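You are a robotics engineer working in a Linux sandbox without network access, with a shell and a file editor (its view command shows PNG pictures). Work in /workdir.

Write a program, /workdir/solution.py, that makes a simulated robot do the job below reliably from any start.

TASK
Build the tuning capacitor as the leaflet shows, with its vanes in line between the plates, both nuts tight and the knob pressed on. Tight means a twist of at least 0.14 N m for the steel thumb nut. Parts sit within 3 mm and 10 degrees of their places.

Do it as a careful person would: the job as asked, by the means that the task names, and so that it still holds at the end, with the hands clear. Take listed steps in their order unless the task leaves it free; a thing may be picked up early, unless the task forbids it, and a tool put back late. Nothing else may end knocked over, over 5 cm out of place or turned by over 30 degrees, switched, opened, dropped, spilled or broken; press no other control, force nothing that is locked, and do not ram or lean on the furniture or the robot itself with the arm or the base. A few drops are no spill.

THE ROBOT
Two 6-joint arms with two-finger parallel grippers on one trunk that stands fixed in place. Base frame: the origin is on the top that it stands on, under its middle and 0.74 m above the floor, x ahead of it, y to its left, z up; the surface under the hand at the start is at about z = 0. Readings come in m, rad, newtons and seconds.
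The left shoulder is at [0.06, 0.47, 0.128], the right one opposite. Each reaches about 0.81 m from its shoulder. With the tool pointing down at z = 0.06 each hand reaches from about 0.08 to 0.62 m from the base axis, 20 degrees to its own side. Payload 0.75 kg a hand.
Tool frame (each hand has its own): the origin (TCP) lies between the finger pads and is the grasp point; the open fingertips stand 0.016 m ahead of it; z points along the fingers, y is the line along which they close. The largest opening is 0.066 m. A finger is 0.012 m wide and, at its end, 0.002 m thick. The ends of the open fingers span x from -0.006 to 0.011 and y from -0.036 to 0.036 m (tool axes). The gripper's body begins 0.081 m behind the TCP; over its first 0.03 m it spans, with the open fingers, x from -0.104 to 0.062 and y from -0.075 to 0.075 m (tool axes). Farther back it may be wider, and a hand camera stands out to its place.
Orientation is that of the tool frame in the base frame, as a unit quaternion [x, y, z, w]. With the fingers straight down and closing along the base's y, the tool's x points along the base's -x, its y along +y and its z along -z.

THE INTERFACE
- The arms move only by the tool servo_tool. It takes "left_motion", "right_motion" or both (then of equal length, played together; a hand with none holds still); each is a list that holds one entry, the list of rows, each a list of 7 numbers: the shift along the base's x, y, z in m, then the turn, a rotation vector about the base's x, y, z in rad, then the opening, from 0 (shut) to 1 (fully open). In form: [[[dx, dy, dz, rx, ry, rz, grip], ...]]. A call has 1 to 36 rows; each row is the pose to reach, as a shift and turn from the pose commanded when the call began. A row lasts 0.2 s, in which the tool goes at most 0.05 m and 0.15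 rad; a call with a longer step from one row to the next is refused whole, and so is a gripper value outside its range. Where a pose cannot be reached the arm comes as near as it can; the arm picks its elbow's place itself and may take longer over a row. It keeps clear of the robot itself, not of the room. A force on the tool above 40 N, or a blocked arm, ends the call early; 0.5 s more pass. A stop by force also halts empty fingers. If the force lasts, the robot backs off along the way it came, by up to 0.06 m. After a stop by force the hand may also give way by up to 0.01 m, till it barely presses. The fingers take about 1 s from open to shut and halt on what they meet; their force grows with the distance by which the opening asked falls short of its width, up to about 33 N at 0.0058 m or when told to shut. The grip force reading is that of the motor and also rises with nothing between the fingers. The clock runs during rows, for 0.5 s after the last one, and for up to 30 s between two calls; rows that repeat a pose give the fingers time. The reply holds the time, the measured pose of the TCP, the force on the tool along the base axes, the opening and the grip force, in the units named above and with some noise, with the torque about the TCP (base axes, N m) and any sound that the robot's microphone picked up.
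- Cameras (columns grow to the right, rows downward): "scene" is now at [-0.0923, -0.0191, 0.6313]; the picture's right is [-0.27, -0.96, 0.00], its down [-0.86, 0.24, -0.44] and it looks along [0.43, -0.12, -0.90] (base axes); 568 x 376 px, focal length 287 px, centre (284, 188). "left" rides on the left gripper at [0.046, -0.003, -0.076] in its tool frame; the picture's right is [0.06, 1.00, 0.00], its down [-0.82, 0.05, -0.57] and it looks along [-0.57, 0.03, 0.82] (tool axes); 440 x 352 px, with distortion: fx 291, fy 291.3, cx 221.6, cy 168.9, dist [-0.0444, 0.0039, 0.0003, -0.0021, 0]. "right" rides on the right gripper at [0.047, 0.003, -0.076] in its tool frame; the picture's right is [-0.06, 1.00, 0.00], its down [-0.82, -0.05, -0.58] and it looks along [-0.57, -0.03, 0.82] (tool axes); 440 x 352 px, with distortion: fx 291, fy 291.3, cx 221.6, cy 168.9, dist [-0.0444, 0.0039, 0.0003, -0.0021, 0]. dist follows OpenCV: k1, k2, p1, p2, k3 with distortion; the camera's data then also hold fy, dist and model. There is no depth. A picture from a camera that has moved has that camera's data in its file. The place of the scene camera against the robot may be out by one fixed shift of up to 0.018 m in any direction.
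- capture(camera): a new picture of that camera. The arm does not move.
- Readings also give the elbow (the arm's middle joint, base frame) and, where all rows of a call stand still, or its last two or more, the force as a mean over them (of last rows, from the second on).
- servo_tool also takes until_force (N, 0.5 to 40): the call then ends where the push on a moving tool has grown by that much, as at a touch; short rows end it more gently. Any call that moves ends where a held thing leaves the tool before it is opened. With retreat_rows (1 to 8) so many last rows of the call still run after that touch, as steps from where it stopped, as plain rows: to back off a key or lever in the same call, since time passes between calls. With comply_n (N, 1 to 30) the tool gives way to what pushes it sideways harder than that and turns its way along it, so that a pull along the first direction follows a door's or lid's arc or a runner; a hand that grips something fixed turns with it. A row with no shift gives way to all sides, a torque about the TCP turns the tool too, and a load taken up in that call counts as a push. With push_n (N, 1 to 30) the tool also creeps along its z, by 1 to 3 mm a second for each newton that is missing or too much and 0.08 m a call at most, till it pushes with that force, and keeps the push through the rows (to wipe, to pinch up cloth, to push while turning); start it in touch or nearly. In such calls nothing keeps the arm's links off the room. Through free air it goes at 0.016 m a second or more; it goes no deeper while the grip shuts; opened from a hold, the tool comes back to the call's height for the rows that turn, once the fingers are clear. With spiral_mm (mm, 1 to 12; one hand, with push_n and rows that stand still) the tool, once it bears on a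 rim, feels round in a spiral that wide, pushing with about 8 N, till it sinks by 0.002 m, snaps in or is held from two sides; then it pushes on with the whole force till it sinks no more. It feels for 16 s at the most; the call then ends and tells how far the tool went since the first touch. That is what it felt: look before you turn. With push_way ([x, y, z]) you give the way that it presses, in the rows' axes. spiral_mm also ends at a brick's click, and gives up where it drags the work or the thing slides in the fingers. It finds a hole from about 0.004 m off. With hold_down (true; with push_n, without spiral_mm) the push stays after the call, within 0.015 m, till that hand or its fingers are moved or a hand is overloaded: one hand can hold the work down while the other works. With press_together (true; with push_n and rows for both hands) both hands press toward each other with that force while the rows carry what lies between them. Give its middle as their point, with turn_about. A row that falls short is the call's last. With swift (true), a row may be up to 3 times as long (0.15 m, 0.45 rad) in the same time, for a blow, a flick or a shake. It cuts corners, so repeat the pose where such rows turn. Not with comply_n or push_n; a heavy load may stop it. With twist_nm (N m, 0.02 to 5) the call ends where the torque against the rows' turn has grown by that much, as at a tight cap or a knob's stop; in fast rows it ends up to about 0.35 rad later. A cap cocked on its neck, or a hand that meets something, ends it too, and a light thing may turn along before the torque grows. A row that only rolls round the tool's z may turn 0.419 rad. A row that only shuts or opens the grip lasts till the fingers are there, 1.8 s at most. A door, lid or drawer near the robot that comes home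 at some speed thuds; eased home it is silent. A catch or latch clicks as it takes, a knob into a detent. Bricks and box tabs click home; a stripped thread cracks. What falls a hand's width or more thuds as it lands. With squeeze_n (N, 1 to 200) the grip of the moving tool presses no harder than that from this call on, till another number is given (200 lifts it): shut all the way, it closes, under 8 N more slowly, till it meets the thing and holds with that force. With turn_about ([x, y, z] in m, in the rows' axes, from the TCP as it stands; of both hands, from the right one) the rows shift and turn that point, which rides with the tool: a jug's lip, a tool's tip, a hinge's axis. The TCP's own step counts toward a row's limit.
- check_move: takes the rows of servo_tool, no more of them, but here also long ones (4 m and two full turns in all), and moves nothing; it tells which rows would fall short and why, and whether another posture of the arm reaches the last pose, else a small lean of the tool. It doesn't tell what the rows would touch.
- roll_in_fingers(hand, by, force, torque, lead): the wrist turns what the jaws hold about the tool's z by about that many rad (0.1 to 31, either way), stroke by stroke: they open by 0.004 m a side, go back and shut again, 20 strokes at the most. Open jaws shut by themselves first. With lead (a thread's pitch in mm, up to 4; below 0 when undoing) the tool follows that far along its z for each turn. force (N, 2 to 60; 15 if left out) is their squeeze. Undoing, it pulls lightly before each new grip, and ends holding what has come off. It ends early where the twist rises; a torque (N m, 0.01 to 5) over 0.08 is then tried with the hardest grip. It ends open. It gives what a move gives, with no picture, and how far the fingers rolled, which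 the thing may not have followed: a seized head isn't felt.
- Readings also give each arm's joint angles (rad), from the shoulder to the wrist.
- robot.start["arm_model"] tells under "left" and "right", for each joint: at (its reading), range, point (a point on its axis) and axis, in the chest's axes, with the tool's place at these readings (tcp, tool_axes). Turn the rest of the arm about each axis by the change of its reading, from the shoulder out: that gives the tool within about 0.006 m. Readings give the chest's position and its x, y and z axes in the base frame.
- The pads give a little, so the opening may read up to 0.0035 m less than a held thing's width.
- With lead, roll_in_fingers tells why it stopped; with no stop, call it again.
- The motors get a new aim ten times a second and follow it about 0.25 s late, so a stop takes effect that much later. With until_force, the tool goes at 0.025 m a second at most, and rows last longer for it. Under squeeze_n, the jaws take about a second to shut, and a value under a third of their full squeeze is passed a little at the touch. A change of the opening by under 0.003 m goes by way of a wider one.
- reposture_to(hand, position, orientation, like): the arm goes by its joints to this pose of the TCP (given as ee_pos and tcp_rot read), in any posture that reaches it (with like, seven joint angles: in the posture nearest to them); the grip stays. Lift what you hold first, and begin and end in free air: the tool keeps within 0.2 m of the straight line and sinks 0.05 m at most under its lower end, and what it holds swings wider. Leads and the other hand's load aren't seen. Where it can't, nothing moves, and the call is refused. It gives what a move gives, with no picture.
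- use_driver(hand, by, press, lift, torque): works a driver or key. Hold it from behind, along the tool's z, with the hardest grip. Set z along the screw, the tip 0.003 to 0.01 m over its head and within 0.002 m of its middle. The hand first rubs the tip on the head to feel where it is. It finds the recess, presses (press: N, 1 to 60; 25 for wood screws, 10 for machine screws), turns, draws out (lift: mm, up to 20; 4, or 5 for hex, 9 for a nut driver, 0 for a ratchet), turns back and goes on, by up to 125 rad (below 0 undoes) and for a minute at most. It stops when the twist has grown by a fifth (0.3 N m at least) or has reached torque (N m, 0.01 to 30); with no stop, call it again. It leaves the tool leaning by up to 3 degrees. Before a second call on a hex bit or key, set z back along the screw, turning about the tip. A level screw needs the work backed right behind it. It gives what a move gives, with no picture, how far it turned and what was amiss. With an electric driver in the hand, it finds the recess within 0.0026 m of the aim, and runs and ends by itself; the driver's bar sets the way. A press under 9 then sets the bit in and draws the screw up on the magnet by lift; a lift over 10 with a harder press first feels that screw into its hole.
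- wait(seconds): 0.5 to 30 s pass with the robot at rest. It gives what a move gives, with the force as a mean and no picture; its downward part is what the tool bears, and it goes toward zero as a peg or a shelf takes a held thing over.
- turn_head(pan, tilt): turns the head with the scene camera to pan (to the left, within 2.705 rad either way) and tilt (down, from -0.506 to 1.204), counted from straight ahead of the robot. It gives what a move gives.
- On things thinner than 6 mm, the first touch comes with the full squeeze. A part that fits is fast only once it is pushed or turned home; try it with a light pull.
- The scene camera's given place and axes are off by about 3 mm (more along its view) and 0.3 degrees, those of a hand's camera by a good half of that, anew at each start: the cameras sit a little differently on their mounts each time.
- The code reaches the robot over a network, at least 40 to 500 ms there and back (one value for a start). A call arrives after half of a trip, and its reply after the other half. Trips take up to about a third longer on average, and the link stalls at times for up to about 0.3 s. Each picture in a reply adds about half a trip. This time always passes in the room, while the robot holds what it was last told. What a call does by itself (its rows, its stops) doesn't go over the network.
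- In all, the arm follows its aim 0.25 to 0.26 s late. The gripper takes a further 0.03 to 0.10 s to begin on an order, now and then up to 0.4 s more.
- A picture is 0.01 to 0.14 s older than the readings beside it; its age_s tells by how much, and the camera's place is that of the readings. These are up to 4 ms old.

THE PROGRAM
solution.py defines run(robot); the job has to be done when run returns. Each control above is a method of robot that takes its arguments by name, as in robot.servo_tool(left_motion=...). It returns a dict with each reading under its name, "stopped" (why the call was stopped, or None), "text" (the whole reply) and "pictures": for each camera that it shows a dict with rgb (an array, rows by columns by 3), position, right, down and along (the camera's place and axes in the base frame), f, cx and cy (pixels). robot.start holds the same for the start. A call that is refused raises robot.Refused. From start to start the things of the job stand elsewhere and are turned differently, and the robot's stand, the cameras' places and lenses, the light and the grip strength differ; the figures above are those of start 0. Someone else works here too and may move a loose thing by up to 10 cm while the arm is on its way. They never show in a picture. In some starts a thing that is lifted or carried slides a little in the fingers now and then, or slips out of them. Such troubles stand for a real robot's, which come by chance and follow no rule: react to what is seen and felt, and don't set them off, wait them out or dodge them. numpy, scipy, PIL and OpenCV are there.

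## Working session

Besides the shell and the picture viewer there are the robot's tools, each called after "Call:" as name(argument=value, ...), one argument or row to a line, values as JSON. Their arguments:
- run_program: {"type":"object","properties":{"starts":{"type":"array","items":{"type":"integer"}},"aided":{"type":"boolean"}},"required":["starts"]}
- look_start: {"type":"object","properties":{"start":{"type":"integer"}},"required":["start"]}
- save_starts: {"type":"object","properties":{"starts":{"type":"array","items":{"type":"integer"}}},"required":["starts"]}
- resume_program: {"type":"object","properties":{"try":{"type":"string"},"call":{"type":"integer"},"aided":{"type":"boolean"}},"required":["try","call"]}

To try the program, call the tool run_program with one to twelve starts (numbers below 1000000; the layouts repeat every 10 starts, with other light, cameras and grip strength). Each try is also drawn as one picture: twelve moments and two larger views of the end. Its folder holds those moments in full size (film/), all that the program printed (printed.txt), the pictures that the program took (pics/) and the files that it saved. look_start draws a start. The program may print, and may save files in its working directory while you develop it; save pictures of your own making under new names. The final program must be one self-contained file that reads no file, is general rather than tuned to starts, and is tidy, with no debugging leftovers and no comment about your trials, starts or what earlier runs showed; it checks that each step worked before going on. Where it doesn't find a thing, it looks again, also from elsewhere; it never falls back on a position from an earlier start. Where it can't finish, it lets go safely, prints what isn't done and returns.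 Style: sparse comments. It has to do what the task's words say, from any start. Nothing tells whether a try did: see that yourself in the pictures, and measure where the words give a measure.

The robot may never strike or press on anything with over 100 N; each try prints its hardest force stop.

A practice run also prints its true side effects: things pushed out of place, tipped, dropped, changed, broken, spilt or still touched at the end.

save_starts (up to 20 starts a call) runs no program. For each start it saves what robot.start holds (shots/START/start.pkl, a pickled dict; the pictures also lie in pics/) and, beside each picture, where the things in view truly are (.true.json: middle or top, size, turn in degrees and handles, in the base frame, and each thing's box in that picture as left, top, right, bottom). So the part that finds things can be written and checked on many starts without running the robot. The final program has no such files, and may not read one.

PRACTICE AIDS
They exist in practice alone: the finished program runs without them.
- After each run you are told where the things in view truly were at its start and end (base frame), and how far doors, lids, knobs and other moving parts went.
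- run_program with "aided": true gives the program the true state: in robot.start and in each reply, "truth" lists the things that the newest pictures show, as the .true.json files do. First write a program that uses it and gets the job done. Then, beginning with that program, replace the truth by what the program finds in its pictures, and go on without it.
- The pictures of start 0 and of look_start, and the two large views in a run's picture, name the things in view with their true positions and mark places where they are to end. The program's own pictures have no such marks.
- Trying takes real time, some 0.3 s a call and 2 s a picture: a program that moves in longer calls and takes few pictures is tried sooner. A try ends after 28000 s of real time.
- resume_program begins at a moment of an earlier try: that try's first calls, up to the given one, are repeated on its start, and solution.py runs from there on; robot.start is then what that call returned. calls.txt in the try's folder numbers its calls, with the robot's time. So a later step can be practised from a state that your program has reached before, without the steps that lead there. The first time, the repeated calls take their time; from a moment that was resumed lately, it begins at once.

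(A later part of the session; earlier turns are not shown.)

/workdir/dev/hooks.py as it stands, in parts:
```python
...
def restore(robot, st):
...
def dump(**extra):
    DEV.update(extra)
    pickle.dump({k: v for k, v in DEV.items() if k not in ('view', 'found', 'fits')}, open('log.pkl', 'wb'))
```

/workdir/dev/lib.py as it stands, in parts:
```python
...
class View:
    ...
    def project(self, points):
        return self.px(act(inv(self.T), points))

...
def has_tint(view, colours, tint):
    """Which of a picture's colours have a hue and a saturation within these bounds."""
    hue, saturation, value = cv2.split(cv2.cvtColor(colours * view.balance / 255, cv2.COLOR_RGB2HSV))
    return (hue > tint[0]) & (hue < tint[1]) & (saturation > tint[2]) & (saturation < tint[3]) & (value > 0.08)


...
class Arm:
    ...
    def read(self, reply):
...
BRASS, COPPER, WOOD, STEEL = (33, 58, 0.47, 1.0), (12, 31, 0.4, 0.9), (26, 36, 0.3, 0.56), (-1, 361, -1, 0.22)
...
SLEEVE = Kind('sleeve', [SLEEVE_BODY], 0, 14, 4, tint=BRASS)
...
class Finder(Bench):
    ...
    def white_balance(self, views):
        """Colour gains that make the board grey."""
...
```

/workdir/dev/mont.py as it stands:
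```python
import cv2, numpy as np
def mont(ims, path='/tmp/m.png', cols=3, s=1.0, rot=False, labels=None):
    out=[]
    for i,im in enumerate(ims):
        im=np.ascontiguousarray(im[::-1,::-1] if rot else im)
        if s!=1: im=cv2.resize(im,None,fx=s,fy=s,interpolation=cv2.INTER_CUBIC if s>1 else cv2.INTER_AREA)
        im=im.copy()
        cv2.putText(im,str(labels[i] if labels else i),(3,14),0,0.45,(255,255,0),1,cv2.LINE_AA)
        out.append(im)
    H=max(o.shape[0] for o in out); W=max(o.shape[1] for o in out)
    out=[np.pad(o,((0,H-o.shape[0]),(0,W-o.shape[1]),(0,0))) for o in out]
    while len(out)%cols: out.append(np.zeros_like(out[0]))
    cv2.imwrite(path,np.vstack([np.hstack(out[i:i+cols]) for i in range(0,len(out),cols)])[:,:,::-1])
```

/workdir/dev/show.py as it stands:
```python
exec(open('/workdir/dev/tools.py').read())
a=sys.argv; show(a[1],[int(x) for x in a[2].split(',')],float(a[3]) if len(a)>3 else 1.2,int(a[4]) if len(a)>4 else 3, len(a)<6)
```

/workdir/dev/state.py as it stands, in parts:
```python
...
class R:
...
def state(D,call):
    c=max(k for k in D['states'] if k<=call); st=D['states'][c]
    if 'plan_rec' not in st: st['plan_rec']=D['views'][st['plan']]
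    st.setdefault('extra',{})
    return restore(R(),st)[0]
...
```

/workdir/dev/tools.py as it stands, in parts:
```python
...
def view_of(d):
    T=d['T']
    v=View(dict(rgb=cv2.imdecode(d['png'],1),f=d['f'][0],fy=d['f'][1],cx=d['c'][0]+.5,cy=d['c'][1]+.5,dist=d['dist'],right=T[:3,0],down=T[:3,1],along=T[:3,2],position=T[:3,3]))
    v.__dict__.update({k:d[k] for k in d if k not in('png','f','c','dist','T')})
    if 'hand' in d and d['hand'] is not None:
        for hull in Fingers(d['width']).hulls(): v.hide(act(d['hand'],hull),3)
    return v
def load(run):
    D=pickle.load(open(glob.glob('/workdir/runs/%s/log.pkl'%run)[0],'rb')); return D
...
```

```bash
cd /workdir; cat src/70_build.py; cat dev/tools.py dev/state.py dev/hooks.py dev/full.py; cat /tmp/b1.py
```

```text
# ---------------------------------------------------------------- building

class Builder(Handler):
    """Puts each part into its seat and checks it there."""
    NUDGES = [(0, 0, 0), (0, 0, 0), (1, 0, 4), (-1, 0, -4), (0, 1, 8), (0, -1, -8),
              (1.5, 1.5, 13), (-1.5, -1.5, -13), (1.5, -1.5, 19), (-1.5, 1.5, -19)]
    STROKE = 2.5
    TIGHT, ENOUGH = 0.21, 0.17

    def holding_at(self, arm, place, z):
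        """The tool's pose that has the held part at this height over its place."""
        return self.foot @ shift(z=z - place[2, 3]) @ place @ inv(arm.held.T)

    def height(self, arm, seat):
        return act(inv(self.foot) @ arm.tool() @ arm.held.T, seat.holes)[:, 2].max()

    def way_in(self, arm, seat):
        options = self.put_poses(arm, seat, arm.held.T, self.room())
        if not options:
            raise Trouble(f'the {seat.kind.name} lies askew in the fingers')
        return options[0][1:]

    def sight_posts(self, arm, seat):
        """Measures the foot from a place near the seat from which the held part hides little of it."""
        goal = self.lifted(arm, self.holding_at(arm, self.way_in(arm, seat)[0], seat.entries[0] + 0.022))
        model, mask = self.foot_model(), arm.held.view

        def shown(tool):
            T = arm.hand @ inv(tool) @ self.foot
            E = shown_edges(model, T)
            seen = across(mask, T, E)[2]
            return min(seen.sum(), 100) + 2 * min(30, (seen & (E[:, 2] > 0.08)).sum()) - apart(tool, goal) / 0.002

        places = [goal] + [shift(x, y) @ goal for r in (0.03, 0.05) for x, y in ring(0, 0, r, 8)]
        for tool in islice((T for T in sorted(places, key=shown, reverse=True) if self.possible(arm, T)), 3):
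            self.travel(arm, tool)
            if self.calibration.update(self.regard(arm), model):
                return True
        return False

    def hover(self, arm, seat):
        """Brings the held part over its rods; returns its place and the height at which to let go."""
        if not self.sight_posts(arm, seat):
            self.scene()
            if not self.sight_posts(arm, seat):
                raise Trouble('the foot is not to be seen where it stood')
        place, end = self.way_in(arm, seat)
        goal = self.holding_at(arm, place, seat.entries[0] + 0.011)
        self.go(arm, *self.way(arm, goal), speed=0.15)
        self.calibration.update(self.regard(arm), self.foot_model())
        return place, end

    def lower(self, arm, seat, place, end):
        """Lowers the held part step by step; where it catches, it is raised and tried a little aside."""
        top, stride = seat.entries[0], 0.014 if len(seat.holes) > 1 else 0.022
        z, nudge = min(top + 0.003, self.height(arm, seat)), 0
        for _ in range(30):
            if z <= end:
                return
            x, y, yaw = self.NUDGES[nudge]
            nudged = place @ shift(x * MM, y * MM) @ spin(yaw * DEG * (seat.kind is VANE and z < top))
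            if z > top:
                arm.settle(self.holding_at(arm, nudged, z), act(arm.held.T, seat.holes), 0.5 * MM, 5)
            ahead = [entry - 0.007 if z < entry + 0.005 else entry + 0.003 for entry in seat.entries if entry < z]
            target = max([end, z - stride] + ahead)
            self.go(arm, self.holding_at(arm, nudged, target), speed=0.05, contact=True)
            self.regard(arm)
            z = self.height(arm, seat)
            if z - target < (3 if arm.push > 11 else 6.2) * MM:
                z, nudge = target, 0
                continue
            nudge += 1
            if nudge == len(self.NUDGES):
                break
            z = top + 0.003 if z > top - 0.003 else z + 0.003
            self.go(arm, self.holding_at(arm, place, z), speed=0.05, contact=True)
            self.calibration.update(self.regard(arm), self.foot_model())
        raise Trouble(f'the {seat.kind.name} does not go down')

    def grip_nut(self, arm, seat, place):
        """Opens, turns the wrist back and takes the nut squarely; returns how high it stands over its seat."""
        arm.jaws(self.opening(NUT))
        arm.held = None
        arm.roll(-self.STROKE - arm.wrist)
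        found = self.find_on_rods(arm.look(), seat, place, 0.33)
        if found is None:
            raise Trouble('the nut is not to be seen on its post')
        goal = self.foot @ pointing_down(*place[:2, 3], found[2, 3] + 0.022, yaw_of(inv(self.foot) @ arm.tool() @ DOWN))
        arm.settle(goal, [(0, 0, 0.012)], 0.7 * MM, 4)
        arm.jaws(0, squeeze_n=200)
        if arm.width < NUT.width - 4.5 * MM:
            raise Trouble('the fingers missed the nut')
        return found[2, 3] - place[2, 3]

    def tighten(self, arm, friction):
        """Turns the seated nut on in small steps; returns the most twist that it took, less the wrist's friction."""
        start, twists, most = arm.tool()[:3, 3], [0.0, 0.0], 0.0
        while most < self.TIGHT and arm.wrist < 2.9 and len(twists) < 42:
            arm.roll(0.035)
            twists.append(arm.twist - friction)
            slid = np.linalg.norm(arm.tool()[:3, 3] - start) > 3 * MM
            if slid or len(twists) > 12 and np.mean(twists[-8:]) < 0.03:
                break
            most = max(most, np.mean(twists[-3:]))
        return most

    def screw(self, arm, seat, place):
        """Runs the nut down stroke by stroke, bearing on it as far as the grip allows so that the foot stays put."""
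        idle, twists = [0.06], []
        for _ in range(22):
            rise = self.grip_nut(arm, seat, place)
            light = np.clip(0.6 * (arm.squeeze - 14), 2, 12)
            arm.bear(10 if rise > 3 * MM else min(10, light))
            if arm.roll(self.STROKE - arm.wrist, step=0.155, twist_nm=0.08):
                idle.append(arm.twist)
            elif rise < 2.5 * MM:
                arm.bear(light)
                twists.append(self.tighten(arm, max(0.04, np.median(idle))))
            arm.bear(0)
            if max(twists, default=0) >= (self.TIGHT if len(twists) < 4 else self.ENOUGH):
                return
        raise Trouble('the nut does not come tight')

    def press(self, arm):
        """Presses the knob harder and harder till it snaps on."""
        arm.held.origin = None
        for force in (8, 11, 14, 17, 20, 24, 28):
            arm.bear(force)
            if arm.reply.get('heard'):
                break
        arm.bear(10)
        arm.bear(0)

    def find_on_rods(self, view, seat, place, least=0.5):
        """The part's pose on its rods, in the foot's axes, as this picture shows it; or None."""
        self.calibration.update(view, self.foot_model().behind(seat.kind.model.at(place)))

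        def trial(z, yaw=0.0):
            T = shift(z=z) @ place @ spin(yaw)
            model = seat.kind.model.behind(Model(RODS).solids + self.stack(), T)
            cov = spread(0.4, 1.5, 1.0, 4 if seat.kind.period else 0.1)
            return z, fit(view, model, inv(view.T) @ self.foot @ T, cov, reaches=(3, 2, 1.5))

        trials = [trial(z) for z in np.arange(0, seat.entries[0] - place[2, 3] + 0.002, 0.003)]
        if seat.kind is VANE:
            z = max(trials, key=lambda row: row[1].merit)[0]
            trials += [trial(z, yaw * DEG) for yaw in range(-42, 43, 6)]
        found = max(trials, key=lambda row: row[1].merit)[1]
        return inv(self.foot) @ view.T @ found.T if found.score > least and found.count > 15 else None

    def inspect(self, arm, seat, place):
        """Looks for the part on its rods, from several sides if need be."""
        for view in islice(self.glances(arm, (self.foot @ place)[:2, 3], 0.055, yaw_of(arm.tool() @ DOWN)), 6):
            found = self.find_on_rods(view, seat, place)
            if found is not None:
                return found
        return None

    def regrip(self, arm, seat, found):
        """Takes hold again of a part that is on its rods; returns the arm."""
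        item = Item(seat.kind, self.foot @ found)
        choice = self.plan(item, seat, [arm]) or self.plan(item, seat, self.arms)
        if not choice:
            raise Trouble(f'the {seat.kind.name} hangs out of reach')
        arm, grip = choice
        over = shift(z=0.02) @ item.T @ grip
        self.travel(arm, over, grip=self.opening(seat.kind))
        arm.settle(over, [TIPS[:3, 3]], 1.0 * MM)
        self.go(arm, item.T @ grip, speed=0.06)
        arm.settle(item.T @ grip, [TIPS[:3, 3]], 0.8 * MM, 3)
        if not self.close_on(arm, item, grip):
            raise Trouble(f'the {seat.kind.name} could not be taken hold of')
        arm.held.origin = None
        return arm

    def unload(self):
        """Gets both hands empty and clear; a loose part is put back where it was taken."""
        for arm in self.arms:
            held = arm.held
            if held and held.origin is not None and arm.width > held.kind.width - 6 * MM:
                try:
                    self.go(arm, self.lifted(arm, arm.tool()), speed=0.08)
                    self.regard(arm)
                    self.set_down(arm, held.origin @ inv(held.T))
                except Trouble as trouble:
                    print(trouble)
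            if arm.held or arm.tool()[2, 3] < self.CEILING:
                self.let_go(arm, max(arm.width, held.kind.width if held else 0) + 8 * MM)

    def install(self, seat):
        """Takes a part to its seat, and after a mishap goes on with what is found; returns the arm."""
        arm, place, found, last = self.arms[1], seat.T, None, self.foot[:2, 3]
        for _ in range(6):
            done, on_rods = False, found is not None
            try:
                if on_rods:
                    arm, end = self.regrip(arm, seat, found), max(seat.stop, place[2, 3] + MM)
                else:
                    arm = self.pick(seat, last)
                    place, end = self.hover(arm, seat)
                on_rods = True
                self.lower(arm, seat, place, end)
                if seat.kind is NUT:
                    self.screw(arm, seat, place)
                if seat.kind is KNOB:
                    self.press(arm)
                self.let_go(arm, seat.kind.width + 8 * MM)
                done = True
            except Trouble as trouble:
                print(trouble)
                arm = next((other for other in self.arms if other.held), arm)
            last = arm.tool()[:2, 3]
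            self.unload()
            self.calibration.P = self.calibration.loosened(*((1, 0.7) if seat.stop else (0.15, 0.1)))
            found = self.inspect(arm, seat, place) if on_rods else None
            if found is None:
                self.survey()
                self.seek(seat.kind, last)
            elif found[2, 3] < place[2, 3] + 2.5 * MM and (done or not seat.stop):
                self.built.append(Item(seat.kind, place))
                return arm
        raise Stuck(f'the {seat.kind.name} does not stay in its place')

    def vane_angle(self, view):
        """How far the vanes are turned out from between the plates, or None if the picture does not show it."""
        axle = shift(BUSH[0] * MM, BUSH[1] * MM)
        discs = [item.solids()[0] for item in self.built if item.kind is VANE]
        model = Model([(s, shift(z=T[2, 3])) for s, T in discs])
        rest = [(s, T) for s, T in self.stack() if s is not discs[0][0]]
        fits = [fit(view, model.behind(rest, T), inv(view.T) @ self.foot @ T, spread(0.5, 0.5, 0.2, 3), reaches=(3, 2, 1.5))
                for T in (axle @ spin(angle * DEG) for angle in range(-44, 45, 4))]
        found = max(fits, key=lambda found: found.merit)
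        return yaw_of(inv(self.foot) @ view.T @ found.T) if found.score > 0.65 and found.count > 15 else None

    def look_at_vanes(self, arm, knob):
        for view in self.glances(arm, (self.foot @ knob.T)[:2, 3], 0.06, yaw_of(self.foot)):
            self.calibration.update(view, self.foot_model())
            angle = self.vane_angle(view)
            if angle is not None:
                return angle
        raise Stuck('the vanes are not to be seen between the plates')

    def line_up(self, arm, knob):
        """Turns the vanes by the knob till they lie between the plates."""
        for tolerance in (3, 4, 6):
            angle = self.look_at_vanes(arm, knob)
            if abs(angle) < tolerance * DEG:
                return
            arm = self.regrip(arm, knob, knob.T)
            for _ in range(4):
                arm.roll(angle, step=0.1)
                angle = self.vane_angle(self.regard(arm)) or 0.0
                if abs(angle) < DEG or abs(arm.wrist + angle) > self.STROKE:
                    break
            self.let_go(arm, KNOB.width + 8 * MM)
        if abs(self.look_at_vanes(arm, knob)) > 8 * DEG:
            raise Stuck('the vanes do not stay in line')

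    def build(self):
        self.prepare()
        while self.todo:
            seat = self.todo[0]
            arm = self.install(seat)
            self.todo.pop(0)
            self.items = [item for item in self.items if any(item.kind.upright is later.kind for later in self.todo)]
        self.line_up(arm, seat)

    def withdraw(self):
        self.unload()
        for arm in self.arms:
            self.park(arm)


def run(robot):
    builder = Builder(robot)
    try:
        builder.build()
        print('The capacitor is built.')
    except Exception as trouble:
        missing = ', '.join(seat.kind.name for seat in builder.todo) or 'lining up the vanes'
        print(f'Stopped because {trouble}. Not done: {missing}.')
    try:
        builder.withdraw()
    except (Trouble, robot.Refused) as trouble:
        print(f'The hands are not parked because {trouble}.')
import sys,pickle,glob,os; sys.path.insert(0,'/workdir/dev')
exec(''.join(open(f).read() for f in sorted(glob.glob('/workdir/src/*.py'))))
from mont import mont
np.set_printoptions(precision=2,suppress=True,linewidth=190)
def draw(v,model,T,s=2,im=None,col=(255,0,255)):
    if im is None:
        im=(255*(v.rgb/255.)**0.75).astype(np.uint8)
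        im=cv2.resize(im,None,fx=s,fy=s,interpolation=cv2.INTER_CUBIC)
    E=shown_edges(model,T); uv,n,ok=across(v,T,E)
    for p in uv[ok]: cv2.circle(im,tuple(int(x) for x in np.rint((p+0.5)*s-0.5)),1 if s>2 else 0,col,-1)
    return im
def view_of(d):
    T=d['T']
    v=View(dict(rgb=cv2.imdecode(d['png'],1),f=d['f'][0],fy=d['f'][1],cx=d['c'][0]+.5,cy=d['c'][1]+.5,dist=d['dist'],right=T[:3,0],down=T[:3,1],along=T[:3,2],position=T[:3,3]))
    v.__dict__.update({k:d[k] for k in d if k not in('png','f','c','dist','T')})
    if 'hand' in d and d['hand'] is not None:
        for hull in Fingers(d['width']).hulls(): v.hide(act(d['hand'],hull),3)
    return v
def load(run):
    D=pickle.load(open(glob.glob('/workdir/runs/%s/log.pkl'%run)[0],'rb')); return D
def rect(v,T,a,b,s=5,grid=10):
    xs,ys=np.meshgrid(np.arange(-a,a,1/s),np.arange(b,-b,-1/s))
    uv=v.project(act(T,np.stack([xs,ys,0*xs],-1)*MM))
    im=(255*(v.sample(uv).clip(0,255)/255.)**.7).astype(np.uint8)
< truncated lines 312-350 >
...0))); x,y=(c.clip(0,[v.w,v.h])*s).astype(int)
    return im[y:y+2*half*s,x:x+2*half*s]
def show(run,ids,s=1.5,cols=3,marks=True):
    D=load(run) if isinstance(run,str) else run; ims=[]
    for i in ids:
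        d=D['views'][i]; im=(255*(cv2.imdecode(d['png'],1)/255.)**.8).astype(np.uint8)
        im=cv2.resize(im,None,fx=s,fy=s,interpolation=cv2.INTER_CUBIC)
        for F in d['fits'] if marks else ():
            for p in F['uv']: cv2.circle(im,tuple(int(x) for x in np.rint((p+.5)*s-.5)),0 if s<2.5 else 1,(255,0,255) if F['label']=='held' else (0,255,0),-1)
        cv2.putText(im,'v%d %s'%(i,d['tag']),(5,16),0,.55,(255,255,0),1); ims.append(im)
    h=max(i.shape[0] for i in ims); w=max(i.shape[1] for i in ims)
    ims=[np.pad(i,((0,h-i.shape[0]),(0,w-i.shape[1]),(0,0))) for i in ims]; ims+=[ims[0]*0]*(-len(ims)%cols)
    cv2.imwrite('/tmp/m.png',np.vstack([np.hstack(ims[k:k+cols]) for k in range(0,len(ims),cols)])[...,::-1])
exec(open('/workdir/dev/tools.py').read())
src=open('/workdir/dev/hooks.py').read()
exec(src[src.index('_KINDS ='):src.index("@_hook(Builder, 'install')")])
_keep=lambda *a:None
DEV={}
class R:
    start={}
    Refused=Exception
    def check_move(self,**k): return dict(text='')
def state(D,call):
    c=max(k for k in D['states'] if k<=call); st=D['states'][c]
    if 'plan_rec' not in st: st['plan_rec']=D['views'][st['plan']]
    st.setdefault('extra',{})
    return restore(R(),st)[0]
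if __name__=='__main__':
    D=load('018_start37'); h=state(D,609); v=view_of(D['views'][182])
    item=Item(SLEEVE,shift(.2305,-.4406,0)); h.items=[i for i in h.items if not i.matches(item,.02)]+[item]
    room=h.room(item); arm=h.arms[1]; arm.q=D['views'][182]['q']
    for cost,a,grip in sorted(h.grips(item,[arm],room,v),key=lambda o:o[0])[:16]:
        T=item.T@grip; print('%.2f'%cost,round(yaw_of(T@DOWN)/DEG),round(lean_of(T)/DEG),'%.2f'%h.clutter(v,item,T), len(h.put_poses(a,h.todo[0],inv(grip),room)))
import pickle, time, sys, traceback
DEV = dict(views=[], moves=[], T0=time.time(), calls=0, t=0, marks=[])
np.set_printoptions(precision=2, suppress=True, linewidth=200)
def say(*a): print('[%d %ds]' % (DEV['calls'], DEV['t']), *a)
def _wrap_robot(robot):
    class W:
        Refused = robot.Refused
        start = robot.start
        def __getattr__(self, name):
            f = getattr(robot, name)
            def g(**kw):
                DEV['calls'] += 1
                r = f(**kw)
                DEV['t'] = r.get('t', DEV.get('t'))
                if r.get('truth'): DEV['truth'] = r['truth']
                if name not in ('capture', 'check_move'): DEV.setdefault('raw', []).append(dict(call=DEV['calls'], name=name, kw=kw, tag=DEV.get('tag'), r={k: v for k, v in r.items() if k not in ('pictures', 'text', 'truth')}))
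                extra = [l for l in r['text'].split('\n') if any(w in l for w in ('sound', 'heard', 'click', 'thud', 'crack'))]
                if r.get('stopped') or extra: say('!!', name, r.get('stopped'), extra)
                if name == 'check_move' and 'short' in r['text']: say('check', r['text'][:110])
                if name == 'capture' and kw['camera'] == 'scene': DEV['scene_truth'] = r.get('truth')
                return r
            return g
    return W()
def _keep(v, arm):
    v.rec = dict(png=cv2.imencode('.png', v.rgb)[1], f=v.f, c=v.c, dist=v.dist, T=v.T, call=DEV['calls'], tag=DEV.get('tag'), fits=[], side='scene', hand=None, id=len(DEV['views']), truth=DEV.get('truth'))
    if arm: v.rec.update(q=v.q, side=arm.side, width=v.width, hand=arm.hand, balance=arm.balance, held=arm.held and (arm.held.kind.name, arm.held.T))
    DEV['views'].append(v.rec); DEV['view'] = v
def _hook(cls, name):
    def deco(g):
        f = getattr(cls, name)
        setattr(cls, name, lambda self, *a, **k: g(f, self, *a, **k))
    return deco
def _mark(view, label, model, T, score):
    if hasattr(view, 'rec'):
        E = shown_edges(model, T); uv, _, ok = across(view, T, E)
        view.rec['fits'].append(dict(label=label, T=T, score=score, uv=np.float32(uv[ok])))
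def _it(i): return '%s(%d,%d,%d,%.2f)' % (i.kind.name, *i.T[:3, 3] * 1e3, i.score)
@_hook(Arm, 'look')
def _(f, self):
    v = f(self); _keep(v, self)
    return v
@_hook(Finder, 'overview')
def _(f, self):
    v = f(self); _keep(v, None)
    if self.first_view is not None: v.rec['T'] = self.first_view.T
    return v
@_hook(Finder, 'scene')
def _(f, self):
    foot = self.foot; v = f(self); say('scene v%d' % v.rec['id'], '' if foot is self.foot else 'NOTE foot re-found, moved %s' % (log6(inv(foot) @ self.foot) * 1e3)); return v
@_hook(Finder, 'find_furniture')
def _(f, self, view):
    f(self, view); view.rec['T'] = view.T; say('board', log6(self.board) * 1e3, 'foot', log6(self.foot) * 1e3, 'leaflet', [T[:3, 3] * 1e3 for s, T in self.fixtures[3:]])
@_hook(Arm, 'follow')
def _(f, self, path, *a, **kw):
    q0, aim0 = self.q, self.aim
    r = f(self, path, *a, **kw)
    F = np.array(self.reply[self.side + '_wrist_force'])
    if len(path):
        miss = gap(self.tool(path[-1]), self.tool())
        DEV['moves'].append(dict(side=self.side, q0=q0, aim0=aim0, path=np.array(path), q=self.q, aim=self.aim, miss=miss, F=F, call=DEV['calls'], tag=DEV.get('tag'), kw=kw))
        if kw.get('contact') or np.abs(miss[:3]).max() > .005: say('   move z %.1f miss' % (self.tool()[2, 3] * 1e3), miss * 1e3, 'F', F)
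    else: say('   jaws %.1f' % (self.width * 1e3), 'force', self.reply[self.side + '_gripper_force'])
    return r
@_hook(Arm, 'settle')
def _(f, self, goal, points, *a, **k):
    n = DEV['calls']; f(self, goal, points, *a, **k)
    say('   settle n=%d miss %.2f dz %.1f' % (DEV['calls'] - n, self.miss(goal, points) * 1e3, (self.tool()[2, 3] - goal[2, 3]) * 1e3))
@_hook(Arm, 'bear')
def _(f, self, force):
    r = f(self, force); say('   bear %d z %.1f' % (force, self.tool()[2, 3] * 1e3), 'F', np.array(self.reply[self.side + '_wrist_force'])); return r
_search = search
def search(*a, **k):
    DEV['found'] = _search(*a, **k); DEV['searches'] = DEV.get('searches', 0) + 1; return DEV['found']
@_hook(Calibration, 'update')
def _(f, self, view, model, *a, **k):
    before = inv(view.arm.camera(view.q)) @ self.foot; foot = self.foot; view.rec.setdefault('cal', []).append(dict(foot=foot, prior=before, P=self.P, errors=view.arm.errors, mount=view.arm.mount))
    r = f(self, view, model, *a, **k); F = DEV['found']; _mark(view, 'foot', model, F.T, F.score); view.rec['T'] = view.T; view.rec['foot'] = self.foot
    by = log6(inv(foot) @ self.foot) * 1e3
    say('  cal v%d' % view.rec['id'], r, '%.2f n%d cost %.1f' % (F.score, F.count, F.cost), 'top moved', (act(inv(before) @ F.T, [0.011, 0, .115]) - [0.011, 0, .115]) * 1e3, 'NOTE foot by %s' % by if DEV.get('tag') and np.abs(by / [1, 1, 1, 15, 15, 15]).max() > 1.2 else '')
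    return r
@_hook(Handler, 'refine')
def _(f, self, view, item, *a):
    T0 = item.T; r = f(self, view, item, *a); F = DEV['found']; _mark(view, item.kind.name, item.kind.standing, F.T, F.score)
    say('  refine v%d' % view.rec['id'], '%.2f n%d' % (F.score, F.count), item.T[:3, 3] * 1e3, 'by', log6(inv(T0) @ item.T) * 1e3)
    return r
@_hook(Finder, 'sighted')
def _(f, self, view, kind, centre, radius):
    r = f(self, view, kind, centre, radius)
    for i in r: _mark(view, i.kind.name, i.kind.standing, inv(view.T) @ i.T, i.score)
    if view.rec['side'] != 'scene': say('  sighted v%d' % view.rec['id'], *map(_it, r))
    return r
@_hook(Finder, 'confirm')
def _(f, self, view, item, eye):
    r = f(self, view, item, eye); F = DEV['found']; _mark(view, item.kind.name, item.kind.standing, F.T, F.score)
    say('  confirm v%d %.2f z %.1f' % (view.rec['id'], F.score, (view.T @ F.T)[2, 3] * 1e3), r and _it(r) + ' tilt %.1f' % (tilt_of(r.T) / DEG), '' if r else 'NOTE unconfirmed'); return r
@_hook(Finder, 'seek')
def _(f, self, kind, place):
    say('NOTE seek', kind.name, place * 1e3); return f(self, kind, place)
@_hook(Handler, 'approach')
def _(f, self, arm, item, grip):
    r, view = f(self, arm, item, grip)
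    say('  approach v%d' % DEV['view'].rec['id'], arm.side, item.T[:3, 3] * 1e3, r and (r.kind.name, round(r.score, 2), r.T[:3, 3] * 1e3, round(yaw_of(r.T) / DEG)))
    return r, view
@_hook(Handler, 'grasp')
def _(f, self, arm, item, grip):
    T = item.T @ grip; say('  grasp', arm.side, _it(item), 'yaw', round(yaw_of(T @ DOWN) / DEG), 'lean', round(lean_of(T) / DEG))
    r = f(self, arm, item, grip)
    if not r: say('NOTE grasp failed')
    return r
@_hook(Handler, 'regard')
def _(f, self, arm, *a, **k):
    T0 = arm.held.T; view = f(self, arm, *a, **k); h = arm.held
    if h:
        free = view.free; view.free = np.ones_like(free); _mark(view, 'held', h.kind.model, arm.hand @ h.T, h.score); view.free = free
        say('  held v%d %.2f w%.1f' % (view.rec['id'], h.score, arm.width * 1e3), 'at', h.T[:3, 3] * 1e3, 'by', gap(T0, h.T) * 1e3, 'in foot', (inv(self.foot) @ arm.tool() @ h.T)[:3, 3] * 1e3)
    return view
@_hook(Finder, 'survey')
def _(f, self, *a, **k):
    f(self, *a, **k); say('survey v%d' % self.plan_view.rec['id'], *map(_it, self.items))
    if DEV.get('scene_truth'): say('truth', *['%s(%d,%d,%d|%d,%d)' % (t['name'].split()[-1], *np.array(t['centre']) * 1e3, t['yaw'], t['tilt']) for t in DEV['scene_truth'] if 'centre' in t and 'yaw' in t])
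_fit = fit
def fit(*a, **k):
    r = _fit(*a, **k); DEV.setdefault('fits', []).append((r, a[1])); del DEV['fits'][:-60]; return r
@_hook(Builder, 'find_on_rods')
def _(f, self, v, seat, place, *a, **k):
    DEV['fits'] = []; r = f(self, v, seat, place, *a, **k)
    F, model = max([x for x in DEV['fits'] if x[1].solids[0][0] is seat.kind.model.solids[0][0]], key=lambda x: x[0].merit)
    _mark(v, 'held', model, F.T, F.score)
    say('  INSPECT v%d %.2f n%d' % (v.rec['id'], F.score, F.count), None if r is None else log6(inv(place) @ r) * 1e3)
    return r
@_hook(Builder, 'vane_angle')
def _(f, self, v):
    DEV['fits'] = []; r = f(self, v)
    F, model = max(DEV['fits'], key=lambda x: x[0].merit); _mark(v, 'held', model, F.T, F.score)
    say('  NOTE VANES v%d %.2f n%d' % (v.rec['id'], F.score, F.count), r and round(r / DEG, 1)); return r
@_hook(Builder, 'hover')
def _(f, self, arm, seat):
    r = f(self, arm, seat); say('  hover', arm.side, 'end %.1f' % (r[1] * 1e3), 'yaw', round(yaw_of(arm.tool() @ DOWN) / DEG), 'q', arm.q); return r
@_hook(Builder, 'tighten')
def _(f, self, arm, friction):
    r = f(self, arm, friction); say('  NOTE tighten', r, 'friction %.3f twist %.3f' % (friction, arm.twist)); return r
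@_hook(Builder, 'regrip')
def _(f, self, arm, seat, found):
    say('NOTE regrip', log6(inv(seat.T) @ found) * 1e3); return f(self, arm, seat, found)
@_hook(Handler, 'relay')
def _(f, self, arm, item, grip, seat):
    say('  RELAY', arm.side, item.kind.name, 'lean', round(lean_of(grip) / DEG)); f(self, arm, item, grip, seat); say('  relayed to', self.items[-1].T[:3, 3] * 1e3)
@_hook(Arm, 'roll')
def _(f, self, angle, *a, **k):
    r = f(self, angle, *a, **k); say('   roll %.2f -> q6 %.3f aim %.3f' % (angle, self.q[5], self.aim[5]), 'M', np.array(self.reply[self.side + '_torque']), 'F', np.array(self.reply[self.side + '_wrist_force']), 'w %.1f' % (self.width * 1e3), self.tool()[:3, 3] * 1e3); return r
_KINDS = {k.name: k for k in Finder.KINDS + list(LYING.values())}
def checkpoint(h, **extra):
    it = lambda i: i and (i.kind.name, i.T, i.cov, i.score, getattr(i, 'origin', None))
    arms = [dict({k: v for k, v in a.__dict__.items() if k not in ('robot', 'reply', 'held', 'chain')}, chain=a.chain.__dict__, held=it(a.held)) for a in h.arms]
    st = dict(arms=arms, foot=h.foot, P=h.calibration.P, board=h.board, eye=h.first_view.T, failed=h.failed, todo=len(h.todo), plan=h.plan_view.rec['id'], planT=h.plan_view.T, extra=extra,
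              fixtures=[('holder' if s is HOLDER else 'leaflet', T) for s, T in h.fixtures[3:]], **{k: [it(i) for i in getattr(h, k)] for k in ('items', 'built', 'homes', 'misses')})
    DEV.setdefault('states', {})[DEV['calls']] = st; say('CHECKPOINT', DEV['calls'])
def restore(robot, st):
    h = Builder.__new__(Builder); h.robot = robot; h.arms = []
    def it(r):
        if not r: return None
        i = Item(_KINDS[r[0]], r[1], r[2], r[3]); i.origin = r[4]; return i
    for d in st['arms']:
        a = Arm.__new__(Arm); a.__dict__.update(d); a.robot = robot; a.chain = Chain.__new__(Chain); a.chain.__dict__.update(d['chain']); a.held = it(d['held']); h.arms.append(a)
    h.calibration = Calibration(h.arms, st['foot']); h.calibration.P = st['P']; h.board, h.failed = st['board'], list(st['failed'])
    for k in ('items', 'built', 'homes', 'misses'): setattr(h, k, [it(r) for r in st[k]])
    h.fixtures = MAST.at(np.eye(4)) + [(HOLDER if n == 'holder' else LEAFLET.model.solids[0][0], T) for n, T in st['fixtures']]; h.todo = seats()[20 - st['todo']:]
    d, T = st['plan_rec'], st['planT']
    h.plan_view = View(dict(rgb=cv2.imdecode(d['png'], 1), f=d['f'][0], fy=d['f'][1], cx=d['c'][0] + .5, cy=d['c'][1] + .5, dist=d['dist'], right=T[:3, 0], down=T[:3, 1], along=T[:3, 2], position=T[:3, 3])); _keep(h.plan_view, None); h.first_view = h.plan_view
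    for a in h.arms: a.read(robot.start) if a.side + '_joint angles' in robot.start else None
    return h, st['extra']
@_hook(Builder, 'install')
def _(f, self, seat):
    DEV['tag'] = seat.kind.name; DEV['step'] = 20 - len(self.todo); say('STEP', DEV['step'], seat.kind.name); checkpoint(self); return f(self, seat)
@_hook(Builder, 'line_up')
def _(f, self, arm, seat):
    DEV['tag'] = 'line up'; say('STEP 20 line'); checkpoint(self); return f(self, arm, seat)
def dump(**extra):
    DEV.update(extra)
    pickle.dump({k: v for k, v in DEV.items() if k not in ('view', 'found', 'fits')}, open('log.pkl', 'wb'))
def run(robot):
    robot = _wrap_robot(robot)
    h = Builder(robot)
    try:
        try: h.build(); print('BUILT')
        except Exception: traceback.print_exc(file=sys.stdout)
        h.withdraw()
    except Exception: traceback.print_exc(file=sys.stdout)
    finally: dump(); print('real', time.time() - DEV['T0'], 'cpu', time.process_time()); print('-' * 1500)
exec(open('/workdir/dev/tools.py').read())
D=load('021_start53'); v=view_of(D['views'][13]); foot=D['views'][12]['foot']
print('foot',log6(foot)*1e3)
found = search(v, FOOT.standing, inv(v.T) @ foot, spread(12, 10, 0.15, 0.7), 14); print('eye',found.score,gap(v.T,foot@inv(found.T))*1e3)
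v.T=foot@inv(found.T)
prior = inv(v.T) @ foot @ shift(z=-BOARD.height)
for a in (0,-4,4,90): print(a,slide(v,BOARD.model,prior@spin(a*DEG),30))
f = search(v, BOARD.model, prior, spread(40, 0.5, 0.1, 3), 30, [spin(a * DEG) for a in (0, -4, 4, 90)])
print(f.score,f.count,f.cost,log6(v.T@f.T)*1e3)
g=fit(v,BOARD.model,prior@shift(0,.028),spread(40,.5,.1,3)); print(g.score,log6(v.T@g.T)*1e3)
g=fit(v,BOARD.model,prior@shift(.028,0),spread(40,.5,.1,3)); print(g.score,log6(v.T@g.T)*1e3)
im=draw(v,BOARD.model,f.T,3); cv2.imwrite('/tmp/m.png',im[250:800,450:1300,::-1])
```

```bash
cd /workdir; python3 dev/show.py 021_start63 13,216,258,266 1.5 2; grep -n "survey v13\|^.*truth" runs/021_start63/printed.txt | head -3 | cut -c1-900
```

```text
23:[29 73s] survey v13 plate(95,144,19,1.00) plate(175,144,19,1.00) plate(255,144,19,1.00) plate(335,143,19,1.00) end plate(332,-64,19,1.00) vane(91,-301,8,1.00) vane(179,-301,8,1.00) vane(266,-302,8,1.00) knob(96,-118,8,1.00) shaft(330,-197,9,0.90) sleeve(378,-250,9,0.90) sleeve(373,-156,9,0.90) sleeve(324,-221,9,0.90) sleeve(237,-383,0,0.90) sleeve(174,40,9,0.90) sleeve(109,-210,9,0.90) sleeve(16,-180,0,0.90) nut(106,-5,8,1.00) nut(96,-53,8,1.00)
24:[29 73s] truth shaft(329,-192,68|-90,0) plate(99,144,20|-90,0) sleeve(171,42,16|-89,0) sleeve(237,-384,7|-133,0) plate(179,144,20|-90,0) sleeve(-31,100,7|-94,0) sleeve(372,-155,16|138,0) plate(259,144,20|-90,0) sleeve(325,-221,16|-3,0) sleeve(108,-211,16|-135,0) plate(339,144,20|-90,0) sleeve(16,-182,7|-66,0) sleeve(378,-249,16|103,0) vane(109,-302,17|-90,0) vane(197,-302,17|-90,0) vane(285,-302,17|-90,0)
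45:[58 127s] truth shaft(381,-141,13|-76,100) plate(99,144,20|-90,0) sleeve(171,42,16|-89,0) sleeve(237,-384,7|-133,0) plate(179,144,20|-90,0) sleeve(-31,100,7|-94,0) sleeve(372,-155,16|137,0) plate(259,144,20|-90,0) sleeve(325,-221,16|-3,0) sleeve(108,-211,16|-135,0) plate(339,144,20|-90,0) sleeve(16,-182,7|-66,0) sleeve(378,-249,16|103,0) vane(109,-302,17|-90,0) vane(197,-302,17|-90,0) vane(285,-302,17|-90,0)
```

View /tmp/m.png

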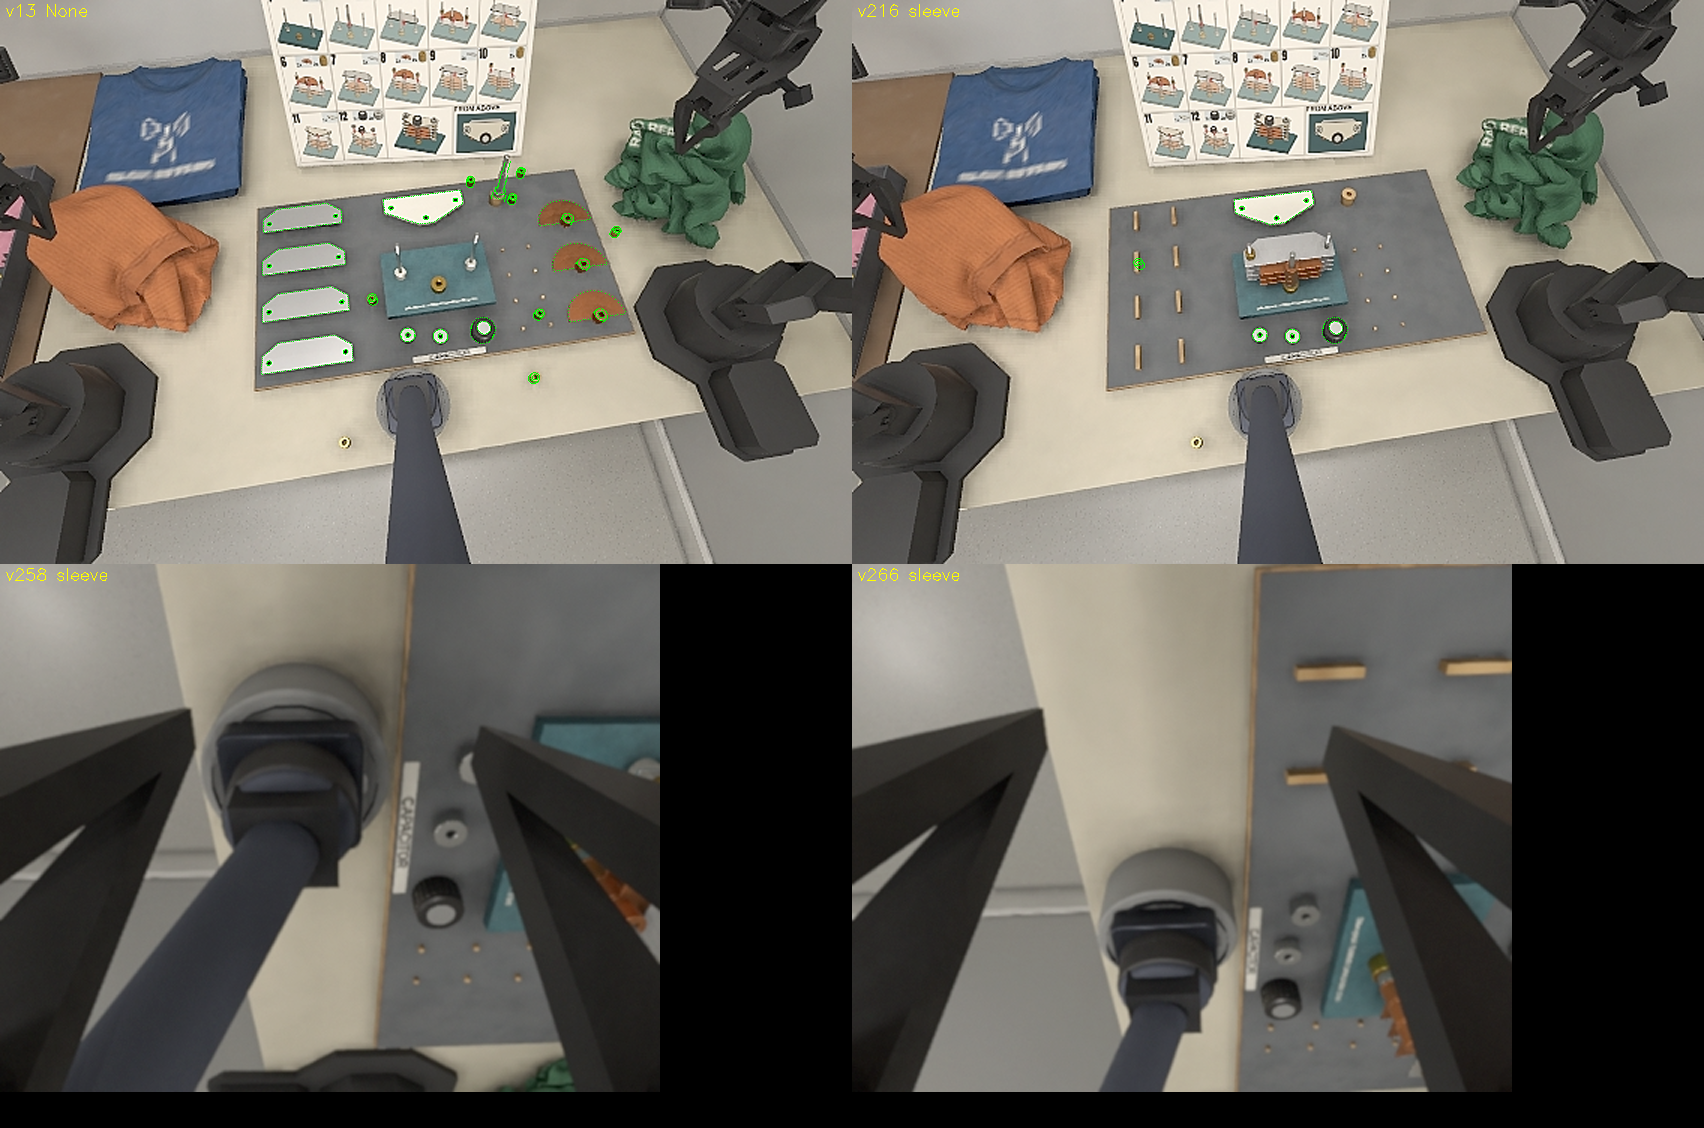

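```bash
cd /workdir; cat > /tmp/s1.py <<'E'
exec(open('/workdir/dev/state.py').read().split("if __name__")[0])
ims=[]
for run in sorted(glob.glob('/workdir/runs/0[12]*_start*3')):
    r=run.split('/')[-1]
    try: D=load(r)
    except Exception as e: print(r,'no log'); continue
    if 'states' not in D: print(r,'nostates'); continue
    c=min(D['states']); st=D['states'][c]
    d=D['views'][st['plan']]; v=view_of(d); v.T=st['planT']
    st.setdefault('plan_rec',d); st.setdefault('extra',{})
    try: h=restore(R(),st)[0]
    except Exception as e: print(r,e); continue
    v.balance=h.white_balance([v])
    u,w=np.rint(v.project(np.array([[-.031,.1,.012]]))[0]).astype(int)
    hsv=cv2.cvtColor(v.img*v.balance/255,cv2.COLOR_RGB2HSV)
    m=has_tint(v,v.img,BRASS)
    print(r,u,w,m[w-8:w+8,u-8:u+8].sum(),[_it for _it in [(round(i.T[0,3]*1e3),round(i.T[1,3]*1e3)) for i in h.items if i.kind is SLEEVE]])
    crop=cv2.resize(v.rgb[w-12:w+12,u-12:u+12],None,fx=10,fy=10,interpolation=cv2.INTER_NEAREST)
    mk=cv2.resize(np.uint8(m[w-12:w+12,u-12:u+12])*255,None,fx=10,fy=10,interpolation=cv2.INTER_NEAREST)
    ims.append(np.vstack([crop,np.dstack([mk]*3)]))
    if r=='021_start63':
        for k in range(3): print(np.rint(hsv[w-6:w+7,u-6:u+7,k]*[1,100,100][k]).astype(int))
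cv2.imwrite('/tmp/m.png',np.hstack(ims)[...,::-1])
E
python3 /tmp/s1.py
```

```text
010_start3 nostatesTraceback (most recent call last):
  File "/tmp/s1.py", line 9, in <module>
    d=D['views'][st['plan']]; v=view_of(d); v.T=st['planT']
                 ~~^^^^^^^^
TypeError: byte indices must be integers or slices, not str
```

View /tmp/m.png

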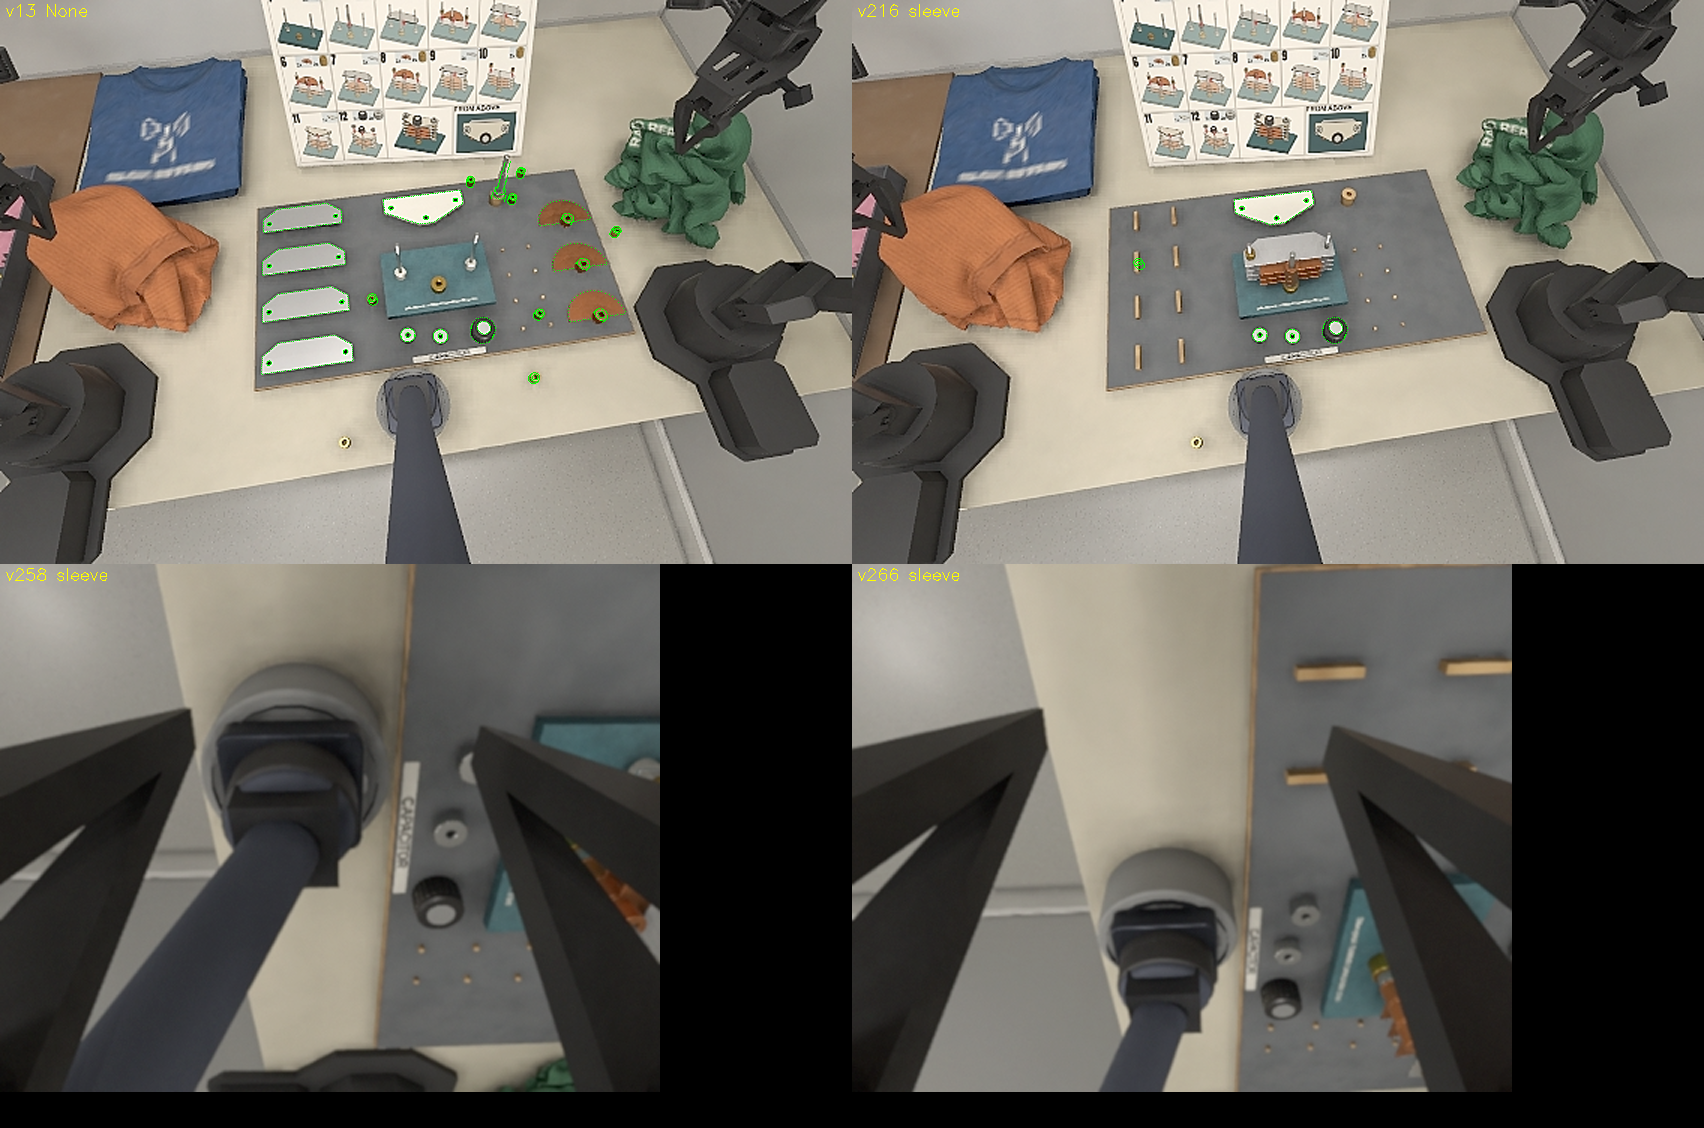

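```bash
cd /workdir; ls shots | tr '\n' ' '; ls shots/3 shots/3/pics; python3 -c "
import json,glob
f=glob.glob('shots/3/pics/*scene*true.json')[0]; d=json.load(open(f)); print(type(d)); print(str(d)[:700])"; ls runs | sed 's/_.*//' | uniq -c | tr '\n' ' '
```

```text
0 1 10 11 12 13 14 15 16 17 18 19 2 3 4 5 6 7 8 9 shots/3:
pics
start.pkl

shots/3/pics:
000_left.json
000_left.png
000_left.true.json
000_right.json
000_right.png
000_right.true.json
000_scene.json
000_scene.png
000_scene.true.json
<class 'dict'>
{'time_s': 0.0, 'things': [{'name': 'square shaft', 'centre': [0.329, -0.192, 0.068], 'size': [0.017, 0.017, 0.118], 'yaw': -90.0, 'tilt': 0, 'foot_top_z': [0.009, 0.127], 'box': [286, 78, 293, 109]}, {'name': 'fixed plate', 'centre': [0.099, 0.144, 0.02], 'size': [0.132, 0.043, 0.002], 'yaw': -90.0, 'tilt': 0, 'foot_top_z': [0.019, 0.021], 'box': [147, 219, 210, 254]}, {'name': 'brass sleeve', 'centre': [0.171, 0.042, 0.016], 'size': [0.014, 0.014, 0.014], 'yaw': -89.0, 'tilt': 0, 'foot_top_z': [0.009, 0.023], 'box': [212, 188, 220, 195]}, {'name': 'brass sleeve', 'centre': [0.237, -0.384, 0.007], 'size': [0.014, 0.014, 0.014], 'yaw': -133.0, 'tilt': 0, 'foot_top_z': [0.0, 0.014], 'box': [3
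      1 002       1 003       4 004       2 005       2 006       4 007       3 008       7 009      10 010      10 011       1 012      12 013       1 014       1 015       1 016      10 017      12 018      10 019      10 020      12 021 
```

```bash
cd /workdir; cat > dev/mkset.py <<'E'
exec(open('/workdir/dev/tools.py').read())
import json
S=[]
for run in sorted(glob.glob('/workdir/runs/0[012]*_start*')):
    r=run.split('/')[-1]
    if int(r[:3])<9 or r[:3] in('012','014','015','016'): continue
    try: D=load(r)
    except Exception as e: print(r,'no log'); continue
    V=D['views']; sc=[i for i,d in enumerate(V) if d['side']=='scene']
    first=[i for i in sc if i>8]
    if not first: print(r,'no first',sc); continue
    i=first[0]; feet=[d['foot'] for d in V[:i] if 'foot' in d]
    if not feet: print(r,'no foot'); continue
    keep=lambda d:{k:d[k] for k in('png','f','c','dist','T','side','tag','call','id','truth') if k in d}
    S.append(dict(run=r,start=int(r.split('start')[1]),foot=feet[-1],first=keep(V[i]),raw=keep(V[sc[0]]),later=[keep(V[j]) for j in first[1:]]))
pickle.dump(S,open('/tmp/set.pkl','wb')); print(len(S),len({s['start'] for s in S}),sum(len(s['later']) for s in S))
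E
python3 dev/mkset.py
```

```text
009_start0 no foot
009_start1 no foot
009_start2 no foot
009_start3 no foot
009_start5 no foot
009_start6 no foot
009_start9 no foot
010_start0 no foot
010_start1 no foot
010_start2 no foot
010_start3 no foot
010_start4 no foot
010_start5 no foot
010_start6 no foot
010_start7 no foot
010_start8 no foot
010_start9 no foot
011_start0 no foot
011_start1 no foot
011_start2 no foot
011_start3 no foot
011_start4 no foot
011_start5 no foot
011_start6 no foot
011_start7 no foot
011_start8 no foot
011_start9 no foot
66 36 271
```

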